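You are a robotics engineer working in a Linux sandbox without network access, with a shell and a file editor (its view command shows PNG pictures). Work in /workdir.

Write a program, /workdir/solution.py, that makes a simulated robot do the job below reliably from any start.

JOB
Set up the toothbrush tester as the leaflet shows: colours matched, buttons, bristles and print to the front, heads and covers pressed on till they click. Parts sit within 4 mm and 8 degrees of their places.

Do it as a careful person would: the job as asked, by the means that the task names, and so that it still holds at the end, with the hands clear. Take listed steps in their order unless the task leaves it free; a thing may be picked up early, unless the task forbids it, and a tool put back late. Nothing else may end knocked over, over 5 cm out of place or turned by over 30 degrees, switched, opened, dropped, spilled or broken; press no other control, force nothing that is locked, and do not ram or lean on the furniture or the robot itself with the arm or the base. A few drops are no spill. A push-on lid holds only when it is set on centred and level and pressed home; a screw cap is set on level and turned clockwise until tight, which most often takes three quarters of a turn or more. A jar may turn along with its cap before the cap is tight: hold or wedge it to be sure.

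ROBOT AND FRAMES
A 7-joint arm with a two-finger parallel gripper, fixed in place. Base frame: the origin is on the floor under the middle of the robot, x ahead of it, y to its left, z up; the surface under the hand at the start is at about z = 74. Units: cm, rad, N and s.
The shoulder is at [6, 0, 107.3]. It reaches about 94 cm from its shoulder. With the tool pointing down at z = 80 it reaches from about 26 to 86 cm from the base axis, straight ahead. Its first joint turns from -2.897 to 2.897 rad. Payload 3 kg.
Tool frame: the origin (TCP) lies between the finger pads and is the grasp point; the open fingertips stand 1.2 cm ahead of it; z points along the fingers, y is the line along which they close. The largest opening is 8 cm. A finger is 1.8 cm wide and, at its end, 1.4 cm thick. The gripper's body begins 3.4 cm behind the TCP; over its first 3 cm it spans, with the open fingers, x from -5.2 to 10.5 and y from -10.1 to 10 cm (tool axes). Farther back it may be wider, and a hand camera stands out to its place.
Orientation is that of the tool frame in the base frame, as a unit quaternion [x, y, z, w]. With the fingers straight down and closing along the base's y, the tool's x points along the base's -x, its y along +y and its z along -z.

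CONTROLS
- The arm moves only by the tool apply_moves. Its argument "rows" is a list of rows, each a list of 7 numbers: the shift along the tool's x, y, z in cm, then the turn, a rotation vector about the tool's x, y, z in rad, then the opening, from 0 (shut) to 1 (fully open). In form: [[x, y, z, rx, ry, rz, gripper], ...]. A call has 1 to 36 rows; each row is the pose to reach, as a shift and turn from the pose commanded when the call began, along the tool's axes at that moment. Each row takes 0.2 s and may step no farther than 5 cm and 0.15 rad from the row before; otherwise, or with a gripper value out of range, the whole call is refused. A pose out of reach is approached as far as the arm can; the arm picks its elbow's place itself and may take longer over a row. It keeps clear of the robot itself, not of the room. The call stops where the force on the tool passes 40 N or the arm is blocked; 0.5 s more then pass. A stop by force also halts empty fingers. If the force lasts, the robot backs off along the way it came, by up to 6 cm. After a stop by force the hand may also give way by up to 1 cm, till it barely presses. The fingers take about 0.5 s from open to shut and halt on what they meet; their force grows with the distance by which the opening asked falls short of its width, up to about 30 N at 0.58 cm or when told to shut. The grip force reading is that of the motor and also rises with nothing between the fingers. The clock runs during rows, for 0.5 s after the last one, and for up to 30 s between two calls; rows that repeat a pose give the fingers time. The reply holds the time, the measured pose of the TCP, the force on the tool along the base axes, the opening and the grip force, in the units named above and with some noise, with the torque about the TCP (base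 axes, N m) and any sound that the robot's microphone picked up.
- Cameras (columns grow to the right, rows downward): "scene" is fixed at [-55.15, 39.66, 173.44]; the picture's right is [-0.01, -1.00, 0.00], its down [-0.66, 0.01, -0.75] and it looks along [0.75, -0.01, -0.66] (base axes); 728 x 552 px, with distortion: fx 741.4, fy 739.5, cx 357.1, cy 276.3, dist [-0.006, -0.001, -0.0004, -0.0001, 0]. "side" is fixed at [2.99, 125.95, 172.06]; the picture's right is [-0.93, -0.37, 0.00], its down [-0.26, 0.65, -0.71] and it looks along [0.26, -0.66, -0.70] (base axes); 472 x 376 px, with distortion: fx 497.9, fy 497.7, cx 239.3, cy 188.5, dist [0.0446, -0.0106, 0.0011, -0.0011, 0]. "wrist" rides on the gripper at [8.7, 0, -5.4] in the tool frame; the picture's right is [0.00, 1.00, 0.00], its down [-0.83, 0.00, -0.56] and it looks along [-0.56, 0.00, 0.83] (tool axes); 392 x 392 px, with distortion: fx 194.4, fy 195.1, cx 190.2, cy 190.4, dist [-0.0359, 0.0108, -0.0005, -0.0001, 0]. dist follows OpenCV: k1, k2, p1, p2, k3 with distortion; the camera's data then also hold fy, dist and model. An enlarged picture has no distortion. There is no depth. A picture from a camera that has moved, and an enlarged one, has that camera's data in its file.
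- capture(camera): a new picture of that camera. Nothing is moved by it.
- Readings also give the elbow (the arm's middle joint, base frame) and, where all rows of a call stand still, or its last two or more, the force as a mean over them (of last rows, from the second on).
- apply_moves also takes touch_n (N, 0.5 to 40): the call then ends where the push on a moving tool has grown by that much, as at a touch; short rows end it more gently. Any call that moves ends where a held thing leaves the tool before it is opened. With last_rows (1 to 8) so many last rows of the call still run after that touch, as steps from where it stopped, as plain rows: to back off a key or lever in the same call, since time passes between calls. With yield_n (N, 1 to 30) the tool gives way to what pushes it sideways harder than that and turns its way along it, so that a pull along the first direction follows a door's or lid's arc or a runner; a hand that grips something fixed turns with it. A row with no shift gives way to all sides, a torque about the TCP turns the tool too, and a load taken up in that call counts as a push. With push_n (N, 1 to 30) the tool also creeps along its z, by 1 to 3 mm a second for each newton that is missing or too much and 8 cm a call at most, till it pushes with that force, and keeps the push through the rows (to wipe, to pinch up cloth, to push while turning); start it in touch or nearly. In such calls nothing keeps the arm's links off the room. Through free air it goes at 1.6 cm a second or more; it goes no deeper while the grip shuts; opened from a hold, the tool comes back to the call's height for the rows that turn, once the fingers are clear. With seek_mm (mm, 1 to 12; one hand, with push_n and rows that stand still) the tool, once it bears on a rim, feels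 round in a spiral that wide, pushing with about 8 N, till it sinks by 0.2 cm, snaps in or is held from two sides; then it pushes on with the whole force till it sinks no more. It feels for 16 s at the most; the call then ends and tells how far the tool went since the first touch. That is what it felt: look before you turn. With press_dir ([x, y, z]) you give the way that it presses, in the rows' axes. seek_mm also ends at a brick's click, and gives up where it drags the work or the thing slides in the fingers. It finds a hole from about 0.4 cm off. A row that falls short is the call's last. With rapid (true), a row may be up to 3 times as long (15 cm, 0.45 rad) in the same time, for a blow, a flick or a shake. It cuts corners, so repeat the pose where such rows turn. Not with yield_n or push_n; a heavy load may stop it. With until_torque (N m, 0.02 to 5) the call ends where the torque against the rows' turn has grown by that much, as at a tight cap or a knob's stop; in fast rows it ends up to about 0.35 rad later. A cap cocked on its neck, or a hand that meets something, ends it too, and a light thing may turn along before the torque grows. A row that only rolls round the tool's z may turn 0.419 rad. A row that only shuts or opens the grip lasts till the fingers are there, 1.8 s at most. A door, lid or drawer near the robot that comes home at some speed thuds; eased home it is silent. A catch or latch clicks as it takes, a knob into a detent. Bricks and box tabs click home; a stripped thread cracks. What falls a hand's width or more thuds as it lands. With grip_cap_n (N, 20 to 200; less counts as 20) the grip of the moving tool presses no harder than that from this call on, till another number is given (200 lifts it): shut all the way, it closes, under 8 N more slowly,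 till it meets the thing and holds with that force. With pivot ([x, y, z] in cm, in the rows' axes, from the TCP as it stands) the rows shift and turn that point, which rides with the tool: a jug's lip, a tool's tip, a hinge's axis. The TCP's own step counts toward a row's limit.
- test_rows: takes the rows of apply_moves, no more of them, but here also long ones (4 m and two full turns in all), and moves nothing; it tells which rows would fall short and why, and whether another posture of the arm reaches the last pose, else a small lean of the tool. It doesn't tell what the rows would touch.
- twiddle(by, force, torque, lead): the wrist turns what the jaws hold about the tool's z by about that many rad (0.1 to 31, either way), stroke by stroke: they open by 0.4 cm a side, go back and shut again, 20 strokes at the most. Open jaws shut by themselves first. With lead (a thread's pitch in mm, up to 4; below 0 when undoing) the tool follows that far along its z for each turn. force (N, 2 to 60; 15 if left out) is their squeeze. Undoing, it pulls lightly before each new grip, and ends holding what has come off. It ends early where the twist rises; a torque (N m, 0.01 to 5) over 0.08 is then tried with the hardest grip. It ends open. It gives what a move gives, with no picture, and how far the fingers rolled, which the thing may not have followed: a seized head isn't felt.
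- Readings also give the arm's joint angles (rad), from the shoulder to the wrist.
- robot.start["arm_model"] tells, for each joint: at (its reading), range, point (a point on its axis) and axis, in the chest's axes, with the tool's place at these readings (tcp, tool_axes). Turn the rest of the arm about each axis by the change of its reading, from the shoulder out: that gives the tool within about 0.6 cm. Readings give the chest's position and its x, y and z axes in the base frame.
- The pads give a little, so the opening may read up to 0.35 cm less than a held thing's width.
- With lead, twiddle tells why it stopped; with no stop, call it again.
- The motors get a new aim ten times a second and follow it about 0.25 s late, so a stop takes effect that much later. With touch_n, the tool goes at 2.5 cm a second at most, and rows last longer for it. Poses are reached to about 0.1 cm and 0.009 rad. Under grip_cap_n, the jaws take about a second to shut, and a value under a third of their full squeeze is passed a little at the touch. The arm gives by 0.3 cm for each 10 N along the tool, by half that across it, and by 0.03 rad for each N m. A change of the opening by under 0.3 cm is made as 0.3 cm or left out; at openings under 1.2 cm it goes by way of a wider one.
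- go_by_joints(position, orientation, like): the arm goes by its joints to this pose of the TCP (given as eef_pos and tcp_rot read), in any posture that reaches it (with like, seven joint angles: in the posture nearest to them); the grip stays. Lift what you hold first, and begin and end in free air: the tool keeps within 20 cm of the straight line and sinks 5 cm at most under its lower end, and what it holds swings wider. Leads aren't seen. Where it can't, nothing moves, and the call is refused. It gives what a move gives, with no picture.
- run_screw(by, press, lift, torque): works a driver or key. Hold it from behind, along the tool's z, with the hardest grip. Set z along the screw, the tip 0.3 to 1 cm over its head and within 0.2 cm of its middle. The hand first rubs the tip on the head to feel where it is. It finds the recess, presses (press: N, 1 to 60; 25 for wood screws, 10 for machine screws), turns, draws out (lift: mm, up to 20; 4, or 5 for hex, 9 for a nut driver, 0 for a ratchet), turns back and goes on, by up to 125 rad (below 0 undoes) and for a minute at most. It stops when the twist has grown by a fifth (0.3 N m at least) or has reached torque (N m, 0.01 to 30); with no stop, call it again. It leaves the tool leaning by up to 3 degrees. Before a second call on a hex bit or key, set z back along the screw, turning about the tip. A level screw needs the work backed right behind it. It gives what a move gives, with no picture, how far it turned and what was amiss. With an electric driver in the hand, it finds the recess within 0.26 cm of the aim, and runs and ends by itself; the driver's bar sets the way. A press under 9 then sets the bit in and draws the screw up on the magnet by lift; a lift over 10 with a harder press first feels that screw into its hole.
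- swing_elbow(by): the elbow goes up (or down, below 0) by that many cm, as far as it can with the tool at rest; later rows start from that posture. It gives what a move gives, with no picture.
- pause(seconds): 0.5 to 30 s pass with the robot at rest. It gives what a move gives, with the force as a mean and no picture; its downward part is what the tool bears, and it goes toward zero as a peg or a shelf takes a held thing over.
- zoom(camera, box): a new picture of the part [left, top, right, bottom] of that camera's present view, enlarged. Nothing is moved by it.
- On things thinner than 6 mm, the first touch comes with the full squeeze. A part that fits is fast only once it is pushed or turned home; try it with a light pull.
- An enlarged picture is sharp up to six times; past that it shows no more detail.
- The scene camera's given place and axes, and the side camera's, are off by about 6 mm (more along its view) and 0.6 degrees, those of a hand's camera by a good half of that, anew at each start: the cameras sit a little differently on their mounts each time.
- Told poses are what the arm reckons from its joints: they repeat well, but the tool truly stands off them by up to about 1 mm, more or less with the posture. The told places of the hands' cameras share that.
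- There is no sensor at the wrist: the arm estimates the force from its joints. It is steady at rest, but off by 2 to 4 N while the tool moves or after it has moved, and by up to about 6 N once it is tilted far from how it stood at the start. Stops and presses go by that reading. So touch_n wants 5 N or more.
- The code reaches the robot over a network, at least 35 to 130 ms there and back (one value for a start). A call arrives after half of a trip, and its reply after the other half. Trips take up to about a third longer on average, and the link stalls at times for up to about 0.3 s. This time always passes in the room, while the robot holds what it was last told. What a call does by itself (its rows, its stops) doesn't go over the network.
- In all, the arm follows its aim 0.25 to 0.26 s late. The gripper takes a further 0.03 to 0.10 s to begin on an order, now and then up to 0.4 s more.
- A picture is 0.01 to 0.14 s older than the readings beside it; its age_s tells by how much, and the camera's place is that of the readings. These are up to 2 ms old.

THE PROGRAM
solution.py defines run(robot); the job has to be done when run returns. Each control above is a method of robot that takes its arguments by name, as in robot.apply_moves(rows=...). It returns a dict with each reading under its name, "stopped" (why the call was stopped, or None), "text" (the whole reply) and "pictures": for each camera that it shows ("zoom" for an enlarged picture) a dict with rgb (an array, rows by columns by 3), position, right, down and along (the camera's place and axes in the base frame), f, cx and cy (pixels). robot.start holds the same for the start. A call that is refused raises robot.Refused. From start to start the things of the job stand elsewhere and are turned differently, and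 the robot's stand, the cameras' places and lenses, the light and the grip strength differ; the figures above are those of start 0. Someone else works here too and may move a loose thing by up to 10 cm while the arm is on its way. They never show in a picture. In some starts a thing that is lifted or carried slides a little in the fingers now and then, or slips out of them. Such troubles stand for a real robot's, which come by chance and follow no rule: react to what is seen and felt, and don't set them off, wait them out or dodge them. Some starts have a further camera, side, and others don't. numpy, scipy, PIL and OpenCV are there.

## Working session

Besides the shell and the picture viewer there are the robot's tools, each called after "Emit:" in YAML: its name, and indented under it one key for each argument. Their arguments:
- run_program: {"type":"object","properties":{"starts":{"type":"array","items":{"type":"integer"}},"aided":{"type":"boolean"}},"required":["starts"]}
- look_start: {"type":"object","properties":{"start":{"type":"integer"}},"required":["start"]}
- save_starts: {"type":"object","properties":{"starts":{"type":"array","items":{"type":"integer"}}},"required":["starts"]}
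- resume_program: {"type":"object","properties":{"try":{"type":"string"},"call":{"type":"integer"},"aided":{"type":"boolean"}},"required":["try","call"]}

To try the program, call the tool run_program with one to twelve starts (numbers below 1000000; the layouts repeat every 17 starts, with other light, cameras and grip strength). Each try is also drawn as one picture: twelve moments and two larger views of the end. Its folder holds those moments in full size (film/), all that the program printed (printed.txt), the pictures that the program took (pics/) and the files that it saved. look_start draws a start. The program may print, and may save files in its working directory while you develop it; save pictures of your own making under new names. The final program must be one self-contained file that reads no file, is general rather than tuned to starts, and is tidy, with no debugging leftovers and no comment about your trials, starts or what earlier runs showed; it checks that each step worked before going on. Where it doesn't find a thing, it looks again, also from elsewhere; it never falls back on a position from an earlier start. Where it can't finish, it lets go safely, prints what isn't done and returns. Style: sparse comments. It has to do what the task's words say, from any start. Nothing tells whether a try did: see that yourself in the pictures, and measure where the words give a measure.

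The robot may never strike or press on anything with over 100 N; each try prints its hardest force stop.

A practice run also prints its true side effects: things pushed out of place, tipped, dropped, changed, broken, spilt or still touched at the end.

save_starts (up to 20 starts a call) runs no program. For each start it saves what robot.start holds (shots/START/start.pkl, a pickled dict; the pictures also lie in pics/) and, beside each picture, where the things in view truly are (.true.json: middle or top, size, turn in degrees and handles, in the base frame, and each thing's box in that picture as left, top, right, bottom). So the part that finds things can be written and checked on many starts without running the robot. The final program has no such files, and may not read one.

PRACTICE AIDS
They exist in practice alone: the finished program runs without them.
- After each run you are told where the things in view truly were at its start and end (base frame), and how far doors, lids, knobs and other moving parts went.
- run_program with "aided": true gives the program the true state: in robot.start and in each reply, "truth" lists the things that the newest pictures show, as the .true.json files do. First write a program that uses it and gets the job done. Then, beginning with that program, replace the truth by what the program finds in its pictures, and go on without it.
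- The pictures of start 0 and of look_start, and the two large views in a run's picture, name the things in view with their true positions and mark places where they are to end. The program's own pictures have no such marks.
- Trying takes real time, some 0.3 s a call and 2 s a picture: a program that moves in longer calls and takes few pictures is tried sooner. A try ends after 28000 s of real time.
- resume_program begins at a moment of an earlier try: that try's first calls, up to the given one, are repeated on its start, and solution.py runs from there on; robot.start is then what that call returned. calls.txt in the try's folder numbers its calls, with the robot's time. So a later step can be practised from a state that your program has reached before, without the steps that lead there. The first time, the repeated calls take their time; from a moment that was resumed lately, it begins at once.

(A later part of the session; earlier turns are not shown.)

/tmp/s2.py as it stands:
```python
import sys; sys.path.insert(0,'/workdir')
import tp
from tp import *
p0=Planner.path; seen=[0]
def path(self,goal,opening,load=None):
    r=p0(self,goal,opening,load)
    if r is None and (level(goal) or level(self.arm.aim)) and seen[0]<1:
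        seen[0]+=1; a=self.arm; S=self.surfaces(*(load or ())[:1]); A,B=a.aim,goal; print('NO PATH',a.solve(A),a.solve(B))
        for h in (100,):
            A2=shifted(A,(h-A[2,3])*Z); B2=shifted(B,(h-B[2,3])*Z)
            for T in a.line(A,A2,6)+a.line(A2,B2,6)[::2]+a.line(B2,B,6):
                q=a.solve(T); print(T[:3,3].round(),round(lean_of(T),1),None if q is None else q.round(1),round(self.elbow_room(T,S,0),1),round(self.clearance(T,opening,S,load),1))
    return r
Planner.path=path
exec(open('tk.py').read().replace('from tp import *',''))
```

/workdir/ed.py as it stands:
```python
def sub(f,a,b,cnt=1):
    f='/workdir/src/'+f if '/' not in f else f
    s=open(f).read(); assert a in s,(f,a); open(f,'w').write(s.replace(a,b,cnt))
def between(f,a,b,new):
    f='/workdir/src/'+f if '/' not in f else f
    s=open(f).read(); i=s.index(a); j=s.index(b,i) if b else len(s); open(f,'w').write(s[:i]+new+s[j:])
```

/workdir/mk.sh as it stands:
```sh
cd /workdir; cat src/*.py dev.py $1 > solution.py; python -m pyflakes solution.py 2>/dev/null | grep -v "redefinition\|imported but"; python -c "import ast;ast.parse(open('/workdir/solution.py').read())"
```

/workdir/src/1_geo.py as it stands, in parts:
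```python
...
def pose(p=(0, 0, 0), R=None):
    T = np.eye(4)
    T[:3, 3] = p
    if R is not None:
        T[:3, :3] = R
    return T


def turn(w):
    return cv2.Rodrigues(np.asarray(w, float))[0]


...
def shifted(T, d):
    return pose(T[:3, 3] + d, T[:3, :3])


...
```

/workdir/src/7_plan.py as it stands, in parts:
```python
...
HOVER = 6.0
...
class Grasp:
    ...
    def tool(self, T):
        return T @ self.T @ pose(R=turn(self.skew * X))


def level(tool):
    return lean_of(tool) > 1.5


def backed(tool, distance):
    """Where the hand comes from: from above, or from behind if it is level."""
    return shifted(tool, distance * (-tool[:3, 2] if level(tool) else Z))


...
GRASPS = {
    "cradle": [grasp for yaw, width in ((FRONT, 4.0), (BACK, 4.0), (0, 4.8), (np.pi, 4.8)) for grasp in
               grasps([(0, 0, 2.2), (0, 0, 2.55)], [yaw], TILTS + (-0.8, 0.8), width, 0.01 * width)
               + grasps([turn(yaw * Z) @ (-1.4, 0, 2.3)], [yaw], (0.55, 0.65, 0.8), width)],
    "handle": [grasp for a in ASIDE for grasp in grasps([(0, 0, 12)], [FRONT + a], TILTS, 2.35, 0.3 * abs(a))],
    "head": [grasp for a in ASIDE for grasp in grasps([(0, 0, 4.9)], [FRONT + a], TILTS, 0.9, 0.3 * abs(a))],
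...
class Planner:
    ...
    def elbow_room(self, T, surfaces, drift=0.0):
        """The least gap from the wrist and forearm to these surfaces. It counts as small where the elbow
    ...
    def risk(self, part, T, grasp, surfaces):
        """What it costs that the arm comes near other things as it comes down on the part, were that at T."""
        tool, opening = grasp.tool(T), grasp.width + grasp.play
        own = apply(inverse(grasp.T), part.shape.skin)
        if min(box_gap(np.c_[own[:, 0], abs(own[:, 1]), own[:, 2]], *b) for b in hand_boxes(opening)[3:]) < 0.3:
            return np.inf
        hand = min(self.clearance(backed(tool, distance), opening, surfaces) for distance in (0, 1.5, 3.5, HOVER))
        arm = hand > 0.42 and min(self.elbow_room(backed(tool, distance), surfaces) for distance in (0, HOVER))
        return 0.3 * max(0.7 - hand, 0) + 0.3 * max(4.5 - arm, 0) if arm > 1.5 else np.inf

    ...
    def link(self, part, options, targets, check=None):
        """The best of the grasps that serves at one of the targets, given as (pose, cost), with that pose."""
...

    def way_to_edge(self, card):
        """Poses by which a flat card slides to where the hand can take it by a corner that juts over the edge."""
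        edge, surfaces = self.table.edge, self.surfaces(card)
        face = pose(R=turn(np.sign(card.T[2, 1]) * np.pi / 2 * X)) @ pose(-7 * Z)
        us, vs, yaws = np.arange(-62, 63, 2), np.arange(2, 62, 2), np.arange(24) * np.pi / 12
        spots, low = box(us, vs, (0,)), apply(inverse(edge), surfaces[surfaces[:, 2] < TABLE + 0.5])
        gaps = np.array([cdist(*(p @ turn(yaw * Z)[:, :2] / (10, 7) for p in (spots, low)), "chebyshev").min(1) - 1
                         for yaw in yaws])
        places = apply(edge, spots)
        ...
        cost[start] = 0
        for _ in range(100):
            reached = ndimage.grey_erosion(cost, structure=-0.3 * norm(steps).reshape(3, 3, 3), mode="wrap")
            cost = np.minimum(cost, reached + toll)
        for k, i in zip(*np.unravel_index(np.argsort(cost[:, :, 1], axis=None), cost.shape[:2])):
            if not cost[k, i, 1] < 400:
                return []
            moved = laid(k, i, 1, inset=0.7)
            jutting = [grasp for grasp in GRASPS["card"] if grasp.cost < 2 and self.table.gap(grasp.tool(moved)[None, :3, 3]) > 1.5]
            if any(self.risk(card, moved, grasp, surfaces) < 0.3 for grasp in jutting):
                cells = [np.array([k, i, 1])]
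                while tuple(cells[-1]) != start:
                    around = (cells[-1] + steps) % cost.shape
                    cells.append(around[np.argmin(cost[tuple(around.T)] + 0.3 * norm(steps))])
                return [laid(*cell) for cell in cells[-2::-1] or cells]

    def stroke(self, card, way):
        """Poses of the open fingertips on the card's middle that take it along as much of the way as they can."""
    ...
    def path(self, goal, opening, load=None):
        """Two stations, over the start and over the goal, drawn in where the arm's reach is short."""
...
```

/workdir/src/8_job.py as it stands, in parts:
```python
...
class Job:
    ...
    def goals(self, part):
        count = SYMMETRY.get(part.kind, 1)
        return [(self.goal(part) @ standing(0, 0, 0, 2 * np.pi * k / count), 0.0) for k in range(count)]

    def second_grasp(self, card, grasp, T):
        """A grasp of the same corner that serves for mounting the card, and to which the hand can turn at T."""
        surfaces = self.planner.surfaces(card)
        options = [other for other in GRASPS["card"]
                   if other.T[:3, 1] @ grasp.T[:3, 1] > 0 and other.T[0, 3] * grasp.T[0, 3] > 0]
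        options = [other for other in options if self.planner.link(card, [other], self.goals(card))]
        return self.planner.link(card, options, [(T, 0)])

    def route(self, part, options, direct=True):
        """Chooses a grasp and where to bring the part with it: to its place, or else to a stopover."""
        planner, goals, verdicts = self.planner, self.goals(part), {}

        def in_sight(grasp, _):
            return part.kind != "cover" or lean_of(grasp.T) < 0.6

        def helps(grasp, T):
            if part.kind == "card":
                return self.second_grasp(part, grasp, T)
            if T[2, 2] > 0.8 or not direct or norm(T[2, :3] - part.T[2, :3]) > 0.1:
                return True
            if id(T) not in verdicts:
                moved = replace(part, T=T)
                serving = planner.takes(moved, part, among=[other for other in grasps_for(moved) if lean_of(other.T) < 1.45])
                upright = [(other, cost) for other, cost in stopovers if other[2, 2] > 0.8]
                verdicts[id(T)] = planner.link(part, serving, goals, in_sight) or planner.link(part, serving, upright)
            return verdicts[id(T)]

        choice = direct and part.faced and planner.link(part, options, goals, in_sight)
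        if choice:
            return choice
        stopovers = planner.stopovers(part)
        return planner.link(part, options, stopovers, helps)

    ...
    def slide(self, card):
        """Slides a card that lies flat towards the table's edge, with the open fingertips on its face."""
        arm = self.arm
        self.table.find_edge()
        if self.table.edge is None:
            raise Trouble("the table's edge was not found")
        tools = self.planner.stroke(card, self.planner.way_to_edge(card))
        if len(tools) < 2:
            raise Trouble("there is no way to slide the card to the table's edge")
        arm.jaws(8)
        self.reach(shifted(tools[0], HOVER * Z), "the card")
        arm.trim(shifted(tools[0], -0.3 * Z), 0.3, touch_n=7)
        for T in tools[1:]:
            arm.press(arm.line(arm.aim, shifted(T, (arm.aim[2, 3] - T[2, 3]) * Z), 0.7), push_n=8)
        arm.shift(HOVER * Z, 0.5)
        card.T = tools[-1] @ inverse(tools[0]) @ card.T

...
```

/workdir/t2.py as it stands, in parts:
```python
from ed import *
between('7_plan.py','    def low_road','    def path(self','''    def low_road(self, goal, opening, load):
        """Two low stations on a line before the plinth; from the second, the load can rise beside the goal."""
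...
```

```bash
cd /workdir; cat > /tmp/e1.py <<'EOF'
import sys; sys.path.insert(0,'/workdir')
from ed import *
between('8_job.py','    def second_grasp(','    def route(','''    def serving(self, card):
        """The grasps with which the card can be mounted."""
        return [grasp for grasp in GRASPS["card"] if self.planner.link(card, [grasp], self.goals(card))]

    def second_grasp(self, card, grasp, T):
        """A grasp that serves for mounting the card, and to which the hand can turn as the card stands at T."""
        return self.planner.link(card, [other for other in self.serving(card) if other.akin(grasp)], [(T, 0)])

''')
sub('7_plan.py','''        return T @ self.T @ pose(R=turn(self.skew * X))
''','''        return T @ self.T @ pose(R=turn(self.skew * X))

    def akin(self, other):
        """Whether both hold the same corner of the card, with each finger on the same face."""
        return self.T[0, 3] * other.T[0, 3] > 0 and self.T[:3, 1] @ other.T[:3, 1] > 0
''')
sub('8_job.py','''        tools = self.planner.stroke(card, self.planner.way_to_edge(card))
''','''        serving = self.serving(card)
        options = [grasp for grasp in GRASPS["card"] if any(map(grasp.akin, serving))]
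        tools = self.planner.stroke(card, self.planner.way_to_edge(card, options))
''')
sub('7_plan.py','def way_to_edge(self, card):','def way_to_edge(self, card, options):')
sub('7_plan.py','for grasp in GRASPS["card"] if grasp.cost < 2 and self.table','for grasp in options if self.table')
sub('7_plan.py','''        arm = hand > 0.42 and min(self.elbow_room(backed(tool, distance), surfaces) for distance in (0, HOVER))''','''        stations = [tool, backed(tool, HOVER)] + [shifted(tool, 30 * Z)] * int(level(tool))
        arm = hand > 0.42 and min(self.elbow_room(station, surfaces) for station in stations)''')
EOF
python /tmp/e1.py; sh mk.sh; export OMP_NUM_THREADS=1 OPENBLAS_NUM_THREADS=1; (timeout 550 python tk.py 1 14 > /tmp/a.txt 2>&1 & timeout 550 python tk.py 2 14 > /tmp/b.txt 2>&1; wait); cut -c1-180 /tmp/a.txt /tmp/b.txt
```

```text
0 OK  8 [ 43. -13.] 1 341 r62 4s SLID[ 44. -20.] scar[9,0.97!] | 
1 OK  4 [  5. -18.] 1 194 r39 8s SLID[ 26. -20.] scar[9,1.20!] | 
2 OK  12 [-23.  12.] -1 175 r71 5s SLID[-50. -20.] scar[9,0.97] | 
3 BAD 4 [-34.  15.] 1 246 r81 6s SURVEY SURVEY SURVEY | there is no way to slide the card to the table's edge; there is no way
4 OK  12 [-30.  14.] 1 69 r75 5s SLID[-48. -20.] scar[-9,0.97!] gap3.8 | 
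5 OK  8 [48. -9.] -1 26 r68 5s SLID[ 48. -20.] scar[-9,1.20!] | 
6 BAD 4 [-23.  12.] -1 46 r74 8s SLID[-34.  14.] SURVEY SURVEY SURVEY | there is no way to slide the card to the table's edge; there is no way
7 OK  11 [-28.  -7.] -1 113 r57 4s SLID[-30. -20.] scar[-9,0.97!] gap2.5 | 
8 OK  12 [-46.   1.] 1 103 r71 4s SLID[-46. -20.] scar[-9,1.08!] | 
9 OK  16 [-46.  -7.] -1 359 r73 4s SLID[-46. -20.] scar[-9,0.97!] | 
10 OK  6 [-36. -10.] -1 140 r66 23s SLID[-36. -20.] scar[-9,0.00!] DOWN[-24. -18.] RE[-9,0.97] | 
11 OK  9 [-24. -16.] 1 194 r43 10s SLID[-22. -20.] scar[9,0.97!] gap3.8 SURVEY FEWVIEWS | there is no way to bring the card
12 BAD 16 [-33.  20.] 1 184 r91 6s SURVEY SURVEY SURVEY | there is no way to slide the card to the table's edge; there is no way
13 OK  2 [ 42. -18.] -1 130 r58 4s SLID[ 44. -20.] scar[-9,0.97!] | 
0 OK  14 [-38. -11.] 1 318 r50 5s SLID[-38. -20.] scar[9,0.30!] gap3.5 DOWN[-39.  -9.] RE[9,0.97] | 
1 OK  8 [-27. -15.] -1 14 r57 5s SLID[-28. -20.] scar[-9,0.97!] | 
2 BAD 8 [-47.  15.] -1 40 r92 1s SURVEY SURVEY SURVEY | the camera does not get at the card; the camera does not get at the ca
3 OK  14 [-47. -13.] -1 76 r54 4s SLID[-48. -20.] scar[-9,0.97!] | 
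4 OK  13 [ 45. -17.] -1 201 r74 6s SLID[ 44. -20.] scar[9,0.00] gap3.9 DOWN[-30. -18.] UNREACH RE[9,0.97] | 
5 OK  15 [-38. -19.] 1 326 r61 6s SLID[-40. -20.] scar[9,0.00] DOWN[-18. -18.] RE[9,0.97] | 
6 OK  14 [-37. -11.] -1 298 r49 10s SLID[-44. -20.] scar[9,1.20] gap3.9 SURVEY FEWVIEWS | there is no way to bring the card
7 OK  1 [ 44. -18.] 1 262 r58 4s SLID[ 44. -20.] scar[9,1.20!] | 
8 BAD 13 [-47.  18.] 1 344 r92 1s SURVEY SURVEY SURVEY | the camera does not get at the card; the camera does not get at the ca
9 OK  2 [-46. -17.] 1 317 r53 6s SLID[-46. -20.] scar[9,0.00] DOWN[-24.   9.] RE[9,0.97] | 
10 BAD 11 [-34.  19.] -1 34 r83 5s SURVEY SURVEY SURVEY | there is no way to slide the card to the table's edge; there is no way
11 OK  11 [ 34. -12.] -1 359 r56 4s SLID[ 34. -20.] scar[9,0.97] | 
12 OK  13 [-44.  -2.] -1 263 r73 5s SLID[-46. -20.] scar[9,1.20] | 
13 OK  12 [ 20. -17.] 1 237 r46 7s SLID[ 22. -20.] scar[9,1.08!] | 
```

```bash
cd /workdir; export OMP_NUM_THREADS=1 OPENBLAS_NUM_THREADS=1; sed -i 's/for h in (100,)/for h in (108,)/' /tmp/s2.py; (timeout 550 python /tmp/s2.py 1 14 11 > /tmp/a.txt 2>&1 & timeout 550 python /tmp/s2.py 2 14 6 > /tmp/b.txt 2>&1; wait); cut -c1-130 /tmp/a.txt /tmp/b.txt
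```

```text
NO PATH [ 0.745  0.664  0.     2.449 -1.011  1.586 -1.595] [-1.356  0.463  0.     1.862  0.849  1.61   0.66 ]
[36.  4. 86.] 1.6 [ 0.8  0.5  0.   2.5 -1.   1.6 -1.7] 10.0 2.7
[36.  4. 91.] 1.6 [ 0.8  0.3  0.   2.6 -1.   1.7 -1.8] 10.0 7.0
[36.  4. 97.] 1.6 [ 0.8  0.1  0.   2.7 -1.   1.8 -1.9] 10.0 9.7
[ 36.   4. 102.] 1.6 [ 0.8 -0.1  0.   2.7 -1.   1.9 -2. ] 9.3 10.5
[ 36.   4. 108.] 1.6 [ 0.8 -0.2  0.   2.7 -1.   2.  -2.1] 7.9 23.7
[ 36.   3. 108.] 1.5 [ 0.8 -0.3  0.   2.7 -1.1  1.9 -2.1] 7.5 12.4
[ 36.   1. 108.] 1.5 [ 0.8 -0.4  0.   2.8 -1.1  1.8 -1.9] 6.6 10.3
[ 36.  -0. 108.] 1.4 [ 0.7 -0.5  0.   2.8 -1.1  1.8 -1.8] 5.7 8.3
[ 36.  -2. 108.] 1.3 [ 0.6 -0.6  0.   2.9 -1.1  1.7 -1.6] 4.7 6.4
[ 35.  -4. 108.] 1.3 [ 0.6 -0.7  0.   2.9 -1.2  1.6 -1.5] 3.7 4.8
[ 35.  -5. 108.] 1.2 [ 0.5 -0.8  0.   3.  -1.2  1.5 -1.4] 2.7 3.4
[ 35.  -7. 108.] 1.1 None -1.0 2.5
[ 35.  -9. 108.] 1.1 None -1.0 2.2
[ 35. -10. 108.] 1.0 None -1.0 1.5
[ 35. -12. 108.] 0.9 None -1.0 0.4
[ 35. -13. 108.] 0.9 None -1.0 -0.1
[ 35. -15. 108.] 0.8 None -1.0 -0.1
[ 35. -17. 108.] 0.8 None -1.0 -0.1
[ 34. -18. 108.] 0.7 None -1.0 -0.1
[ 34. -20. 108.] 0.7 None -1.0 -0.1
[ 34. -22. 108.] 0.7 None -1.0 -0.1
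[ 34. -23. 108.] 0.6 None -1.0 -0.1
[ 34. -25. 108.] 0.6 [-0.7 -0.8  0.   3.   0.5  0.5 -1.2] 2.6 -0.1
[ 34. -27. 108.] 0.6 [-0.8 -0.8  0.   2.9  0.6  0.6 -1.2] 3.2 -0.1
[ 34. -28. 108.] 0.6 [-0.9 -0.7  0.   2.8  0.7  0.7 -1.1] 3.9 -0.1
[ 34. -30. 108.] 0.6 [-1.  -0.6  0.   2.7  0.7  0.8 -1. ] 4.6 -0.1
[ 33. -31. 108.] 0.6 [-1.  -0.5  0.   2.7  0.8  0.9 -0.9] 5.3 -0.1
[ 33. -33. 108.] 0.7 [-1.1 -0.4  0.   2.6  0.8  1.  -0.7] 6.0 -0.1
[ 33. -35. 108.] 0.7 [-1.1 -0.4  0.   2.5  0.8  1.1 -0.6] 6.8 -0.1
[ 33. -36. 108.] 0.7 [-1.2 -0.3  0.   2.4  0.8  1.2 -0.4] 7.5 -0.1
[ 33. -38. 108.] 0.8 [-1.2 -0.2  0.   2.3  0.8  1.3 -0.2] 8.3 -0.1
[ 33. -40. 108.] 0.8 [-1.3 -0.1  0.   2.2  0.8  1.4 -0.1] 9.1 0.2
[ 33. -41. 108.] 0.9 [-1.3 -0.   0.   2.2  0.8  1.4  0.1] 9.9 1.5
[ 33. -43. 108.] 0.9 [-1.3  0.1  0.   2.1  0.8  1.5  0.3] 10.7 2.8
[ 33. -44. 108.] 1.0 [-1.3  0.2  0.   2.   0.8  1.6  0.5] 11.5 4.0
[ 32. -46. 108.] 1.1 [-1.4  0.3  0.   1.9  0.9  1.7  0.7] 11.5 4.8
[ 32. -47. 104.] 1.1 [-1.4  0.3  0.   1.8  0.9  1.7  0.8] 11.5 4.5
[ 32. -47. 100.] 1.1 [-1.4  0.4  0.   1.9  0.8  1.7  0.7] 11.5 4.1
[ 32. -47.  96.] 1.1 [-1.4  0.5  0.   1.9  0.8  1.6  0.7] 11.5 3.7
there is no way to bring the card
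11 OK  9 [-24. -16.] 1 194 r43 11s SLID[-22. -20.] scar[9,0.97!] gap3.8 SURVEY FEWVIEWS | 
NO PATH [ 0.893  0.645  0.     2.527 -1.31   1.563 -1.541] [-1.533  0.761  0.     1.467  0.877  1.958 -2.463]
[39.  9. 86.] 1.6 [ 0.9  0.4  0.   2.6 -1.3  1.6 -1.6] 7.0 3.2
[39.  9. 91.] 1.6 [ 0.9  0.2  0.   2.7 -1.3  1.6 -1.8] 7.0 7.0
[39.  9. 97.] 1.6 [ 0.9  0.   0.   2.8 -1.3  1.7 -1.9] 7.0 12.6
[ 39.   9. 102.] 1.6 [ 0.9 -0.2  0.   2.8 -1.3  1.7 -2.1] 6.9 18.1
[ 39.   9. 108.] 1.6 [ 0.9 -0.4  0.   2.8 -1.3  1.8 -2.2] 6.8 23.7
[ 38.   7. 108.] 1.5 [ 0.9 -0.5  0.   2.9 -1.3  1.7 -2.2] 5.9 23.6
[ 38.   4. 108.] 1.4 [ 0.8 -0.7  0.   3.  -1.4  1.6 -2.1] 4.0 23.7
[ 37.   1. 108.] 1.4 None -1.0 24.3
[ 36.  -2. 108.] 1.3 None -1.0 24.1
[ 36.  -5. 108.] 1.2 None -1.0 20.0
[ 35.  -9. 108.] 1.1 None -1.0 19.6
[ 34. -12. 108.] 1.1 None -1.0 16.7
[ 34. -15. 108.] 1.0 None -1.0 15.7
[ 33. -18. 108.] 1.0 None -1.0 15.5
[ 32. -21. 108.] 1.0 None -1.0 13.3
[ 32. -24. 108.] 0.9 None -1.0 11.5
[ 31. -27. 108.] 0.9 None -1.0 8.9
[ 30. -31. 108.] 0.9 None -1.0 6.6
[ 30. -34. 108.] 1.0 None -1.0 4.9
[ 29. -37. 108.] 1.0 [-1.4 -0.3  0.   2.5  1.   1.3 -3.5] 7.7 3.9
[ 28. -40. 108.] 1.0 [-1.4 -0.1  0.   2.3  1.   1.5 -3.3] 9.0 3.6
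[ 28. -43. 108.] 1.1 [-1.5  0.   0.   2.1  0.9  1.6 -3.1] 10.4 3.8
[ 27. -46. 108.] 1.2 [-1.5  0.2  0.   2.   0.9  1.7 -2.9] 10.8 4.2
[ 26. -49. 108.] 1.2 [-1.5  0.3  0.   1.8  0.9  1.9 -2.7] 10.9 4.9
[ 26. -52. 108.] 1.3 [-1.5  0.5  0.   1.6  0.9  2.  -2.4] 9.6 5.1
[ 25. -54. 104.] 1.3 [-1.5  0.6  0.   1.5  0.9  2.  -2.4] 8.8 4.5
[ 25. -54. 100.] 1.3 [-1.5  0.7  0.   1.5  0.9  2.  -2.4] 8.9 4.0
[ 25. -54.  96.] 1.3 [-1.5  0.8  0.   1.5  0.9  2.  -2.5] 8.8 3.9
there is no way to bring the card
6 OK  14 [-37. -11.] -1 298 r49 10s SLID[-44. -20.] scar[9,1.20] gap3.9 SURVEY FEWVIEWS | 
```

```bash
cd /workdir; wc -l src/*.py; cat mk.sh; cat dev.py; ls
```

```text
  122 src/1_geo.py
  124 src/2_shapes.py
  202 src/3_see.py
  308 src/4_find.py
  149 src/5_arm.py
   65 src/6_eye.py
  340 src/7_plan.py
  577 src/8_job.py
 1887 total
cd /workdir; cat src/*.py dev.py $1 > solution.py; python -m pyflakes solution.py 2>/dev/null | grep -v "redefinition\|imported but"; python -c "import ast;ast.parse(open('/workdir/solution.py').read())"

# ---- development harness
import sys, pickle, traceback, time as _time
_run=run
def _tt(tr):
    KIND={'brush cradle':('cradle','white'),'back card':('card','sky'),'tester plinth':('plinth','blue'),'leaflet':('leaflet','white')}
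    out=[]
    for t in tr:
        n=t['name']; w=n.split(); kind,ink=KIND.get(n) or ((n,'grey') if 'holder' in n else (w[-1],w[0])); out.append((kind,ink,t))
    return out
def run(robot):
    global fit
    sys.stdout=open('out.txt','w',buffering=1); np.set_printoptions(precision=2,suppress=True,linewidth=200)
    S=dict(truth=[],n=0,t=0,views=[],fits=[],last={},q=[])
    def uv(p):
        T=S['job'].plinth.T; return None if T is None else apply(inverse(T),p).round(1)
    S['uv']=uv
    class R:
        start=robot.start; Refused=robot.Refused
        def __getattr__(self,name):
            f=getattr(robot,name)
            def g(**k):
                if name=='apply_moves' and 'job' in S and globals().get('meddle'): meddle(S,k)
                r=f(**k); S['n']+=1; S['t']=r.get('time_s',S['t']); S['text']=r.get('text','') if name=='apply_moves' else S.get('text','')
                if 'joint angles' in r and name!='zoom': S['q'].append((S['n'],r['joint angles'],r['eef_pos'],r['tcp_rot']))
                if r.get('truth'):
                    S['truth']=_tt(r['truth'])
                    for kind,ink,t in S['truth']:
                        if kind=='cradle': continue
                        o=S['last'].get(t['name']); S['last'][t['name']]=t
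                        if o and 'job' in S and not (S['job'].held and (S['job'].held.kind,S['job'].held.ink)==(kind,ink)) and norm(np.array(o['centre'])-t['centre'])>0.8: print(f"   !! {t['name']} {o['centre']} {o['yaw']} -> {t['centre']} {t['yaw']} tilt {t['tilt']} uv {uv(t['centre'])}")
                if name=='apply_moves' and (r['stopped'] or r.get('heard')): print(f"   [{S['n']}] {({a:b for a,b in k.items() if a not in ('rows','press_dir')})} uv {uv(r['eef_pos'])} F {r['force']} op {r['opening']} {str(r['stopped'])[8:].split(';')[0].replace('the force on the tool changed by as much as was asked','TOUCH')} {r.get('heard','')}")
                return r
            return g
    z0=Eye.zoom
    def zoom(self,*a,**k):
        v=z0(self,*a,**k); v.id=len(S['views']); v.truth=S['truth']; v.call=S['n']
        S['views'].append(dict(rgb=v.rgb.astype(np.uint8),f=v.f,cx=v.centre[0],cy=v.centre[1],tool=v.tool,at=self.arm.at.copy(),camera=v.camera,opening=self.arm.opening,truth=S['truth'],call=S['n'])); return v
    Eye.zoom=zoom
    f0=fit
    def fit(views,thing,T,slack,reach,others=(),frame=None):
        r=f0(views,thing,T,slack,reach,others,frame)
        S['fits'].append(dict(views=[v.id for v in views],kind=thing.kind,ink=thing.ink,T0=T,T=r.T,share=r.share,slack=slack,reach=reach,frame=frame,others=[(o.kind,o.ink,o.T) for o in others if o is not thing and o.kind!='fingers']))
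        return r
    def err(thing,T=None):
        T=thing.T if T is None else T
        if T is None: return 'None'
        c=[t for k,i,t in S['truth'] if (k,i)==(thing.kind,thing.ink)]
        m=apply(T,(thing.shape.vertices.min(0)+thing.shape.vertices.max(0))/2)
        if not c: return f'{m}'
        t=min(c,key=lambda t:norm(t['centre']-m)); per={'cradle':np.pi,'cover':np.pi/2}.get(thing.kind,2*np.pi)
        return f"err {m-t['centre']} yaw {np.degrees(wrap(yaw_of(T)-np.radians(t['yaw']),per)):.1f} tilt {np.degrees(angle(T[:3,2],Z)):.1f}/{t['tilt']}"
    def bad(thing):
        c=[t for k,i,t in S['truth'] if (k,i)==(thing.kind,thing.ink)]
        return c and min(norm((t['centre']-thing.middle())[:2]) for t in c)>0.6
    def trace(cls,name,after=None,before=None):
        f=getattr(cls,name)
        def g(self,*a,**k):
            if before: print(before(self,*a))
            n=len(S['fits']); r=f(self,*a,**k)
            if after: print(after(self,r,*a),'share %.2f v%s'%(max([x['share'] for x in S['fits'][n:]]),S['fits'][-1]['views'][-1]) if len(S['fits'])>n else '')
            return r
        setattr(cls,name,g)
    trace(Table,'take_stock',lambda s,r,*a:'  stock '+'; '.join(f'{t.name} {err(t)}' for t in [*s.holders.values(),*s.parts] if not t.done and (t.T is None or bad(t))))
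    trace(Job,'sight',lambda s,r,t,*a:f'  sight {t.name} {r} {err(t)}')
    trace(Job,'sight_held',lambda s,r:f"  held {r} op {s.arm.opening} slip {(s.grip@S['grip0'])[:3,3]} {np.degrees(rotvec(s.grip@S['grip0']))} {err(s.held)}")
    def took(s,r,p,*a):
        S['grip0']=g=inverse(s.grip); return f'  grasp {g[:3,3]} yaw {np.degrees(twist_of(g)):.0f} lean {angle(g[:3,2],-Z):.2f} opening {s.arm.opening}'
    trace(Job,'take',took,lambda s,p,*a:f"TAKE {p.name} call {S['n']} t {S['t']}")
    for nm in ('mount','mount_card','set_down','regrip','press_top','drag','free'): trace(Job,nm,None,lambda s,p,*a,nm=nm:f"{nm.upper()} {p.name} call {S['n']} t {S['t']}")
    trace(Job,'push',lambda s,r,*a:f'  push {r} F {s.arm.force} short {s.short_of(s.held) if s.held else 0:.2f}')
    trace(Job,'examine',lambda s,r,p:f'  examined {err(p)} up {p.T[2,:3]} uv {uv(p.middle())}')
    trace(Job,'confirm',lambda s,r,p,*a:f'  {"CONFIRMED" if p.done else "UNSEATED"} {p.name} {err(p)}')
    trace(Eye,'calibrate',lambda s,r,*a:f'  calibrate {r:.2f} {s.mount[:3,3]-CAMERA[:3,3]} {np.degrees(rotvec(inverse(CAMERA)@s.mount))} {err(a[1])}')
    trace(Job,'survey',None,lambda s:f"SURVEY call {S['n']}")
    th0=Arm.through
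    def through(self,st,*a,**k):
        r=th0(self,st,*a,**k)
        if not r:
            o=inverse(self.at)@st[-1]; 'left the tool' in S['text'] or print('  !! fell short',S['n'],o[:3,3],rotvec(o),'q',self.joints,'model',self.solve(st[-1]),S['text'][-120:].replace('\n',' '))
        return r
    Arm.through=through
    tk0=Job.lift
    def lift(self,p,g):
        a=self.arm; m=a.solve(a.at); Sf=self.planner.surfaces(p); c,rad=a.limbs(a.joints); gap=(cdist(c,Sf).min(1)-rad).min()
        dev=-1 if m is None else norm(c-a.limbs(m)[0])[:4].max()
        if gap<3.5 or not 0<=dev<1.2: print(f'  limbs gap {gap:.1f} dev {dev:.1f} q {a.joints}')
        tk0(self,p,g); S['grip0']=inverse(self.grip)
    Job.lift=lift
    at0=Job.attempt
    def attempt(self,step,*a):
        def w(*a):
            try: step(*a)
            except (ValueError,cv2.error,robot.Refused): traceback.print_exc(file=sys.stdout); raise
        return at0(self,w,*a)
    Job.attempt=attempt
    i0=Job.__init__
    def init(self,r): S['job']=self; i0(self,r)
    Job.__init__=init
    try: (globals().get('experiment') or _run)(R())
    except Exception: traceback.print_exc(file=sys.stdout)
    if 'job' not in S: sys.stdout.close(); sys.stdout=sys.__stdout__; print(open('out.txt').read()); return
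    j=S['job']; print('END calls',S['n'],'t',S['t'],'done',sum(p.done for p in j.table.parts))
    pickle.dump(S['q'],open('q.pkl','wb'))
    pickle.dump((S['views'],S['fits'],j.eye.mount),open('log.pkl','wb'))
    sys.stdout.close(); sys.stdout=sys.__stdout__
cal0.py
cal1.py
cal2.py
col.py
dev.py
ed.py
exp.py
expc.py
layouts.pkl
ld.py
lg.sh
lib0.py
m0.npy
meas.py
meas2.py
mk.sh
mont.py
pics
ref.py
rs.py
runs
sf.py
shots
showlog.py
solution.py
src
src_old1
src_old2
src_old3
src_old4
src_old5
src_old6
start0
t.py
t2.py
tc.py
th.py
tk.py
tm.py
tp.py
tpa.sh
ts.py
v
x1.py
x2.py
x3.py
x4.py
x5.py
x6.py
xd.py
xd1.py
xd2.py
```

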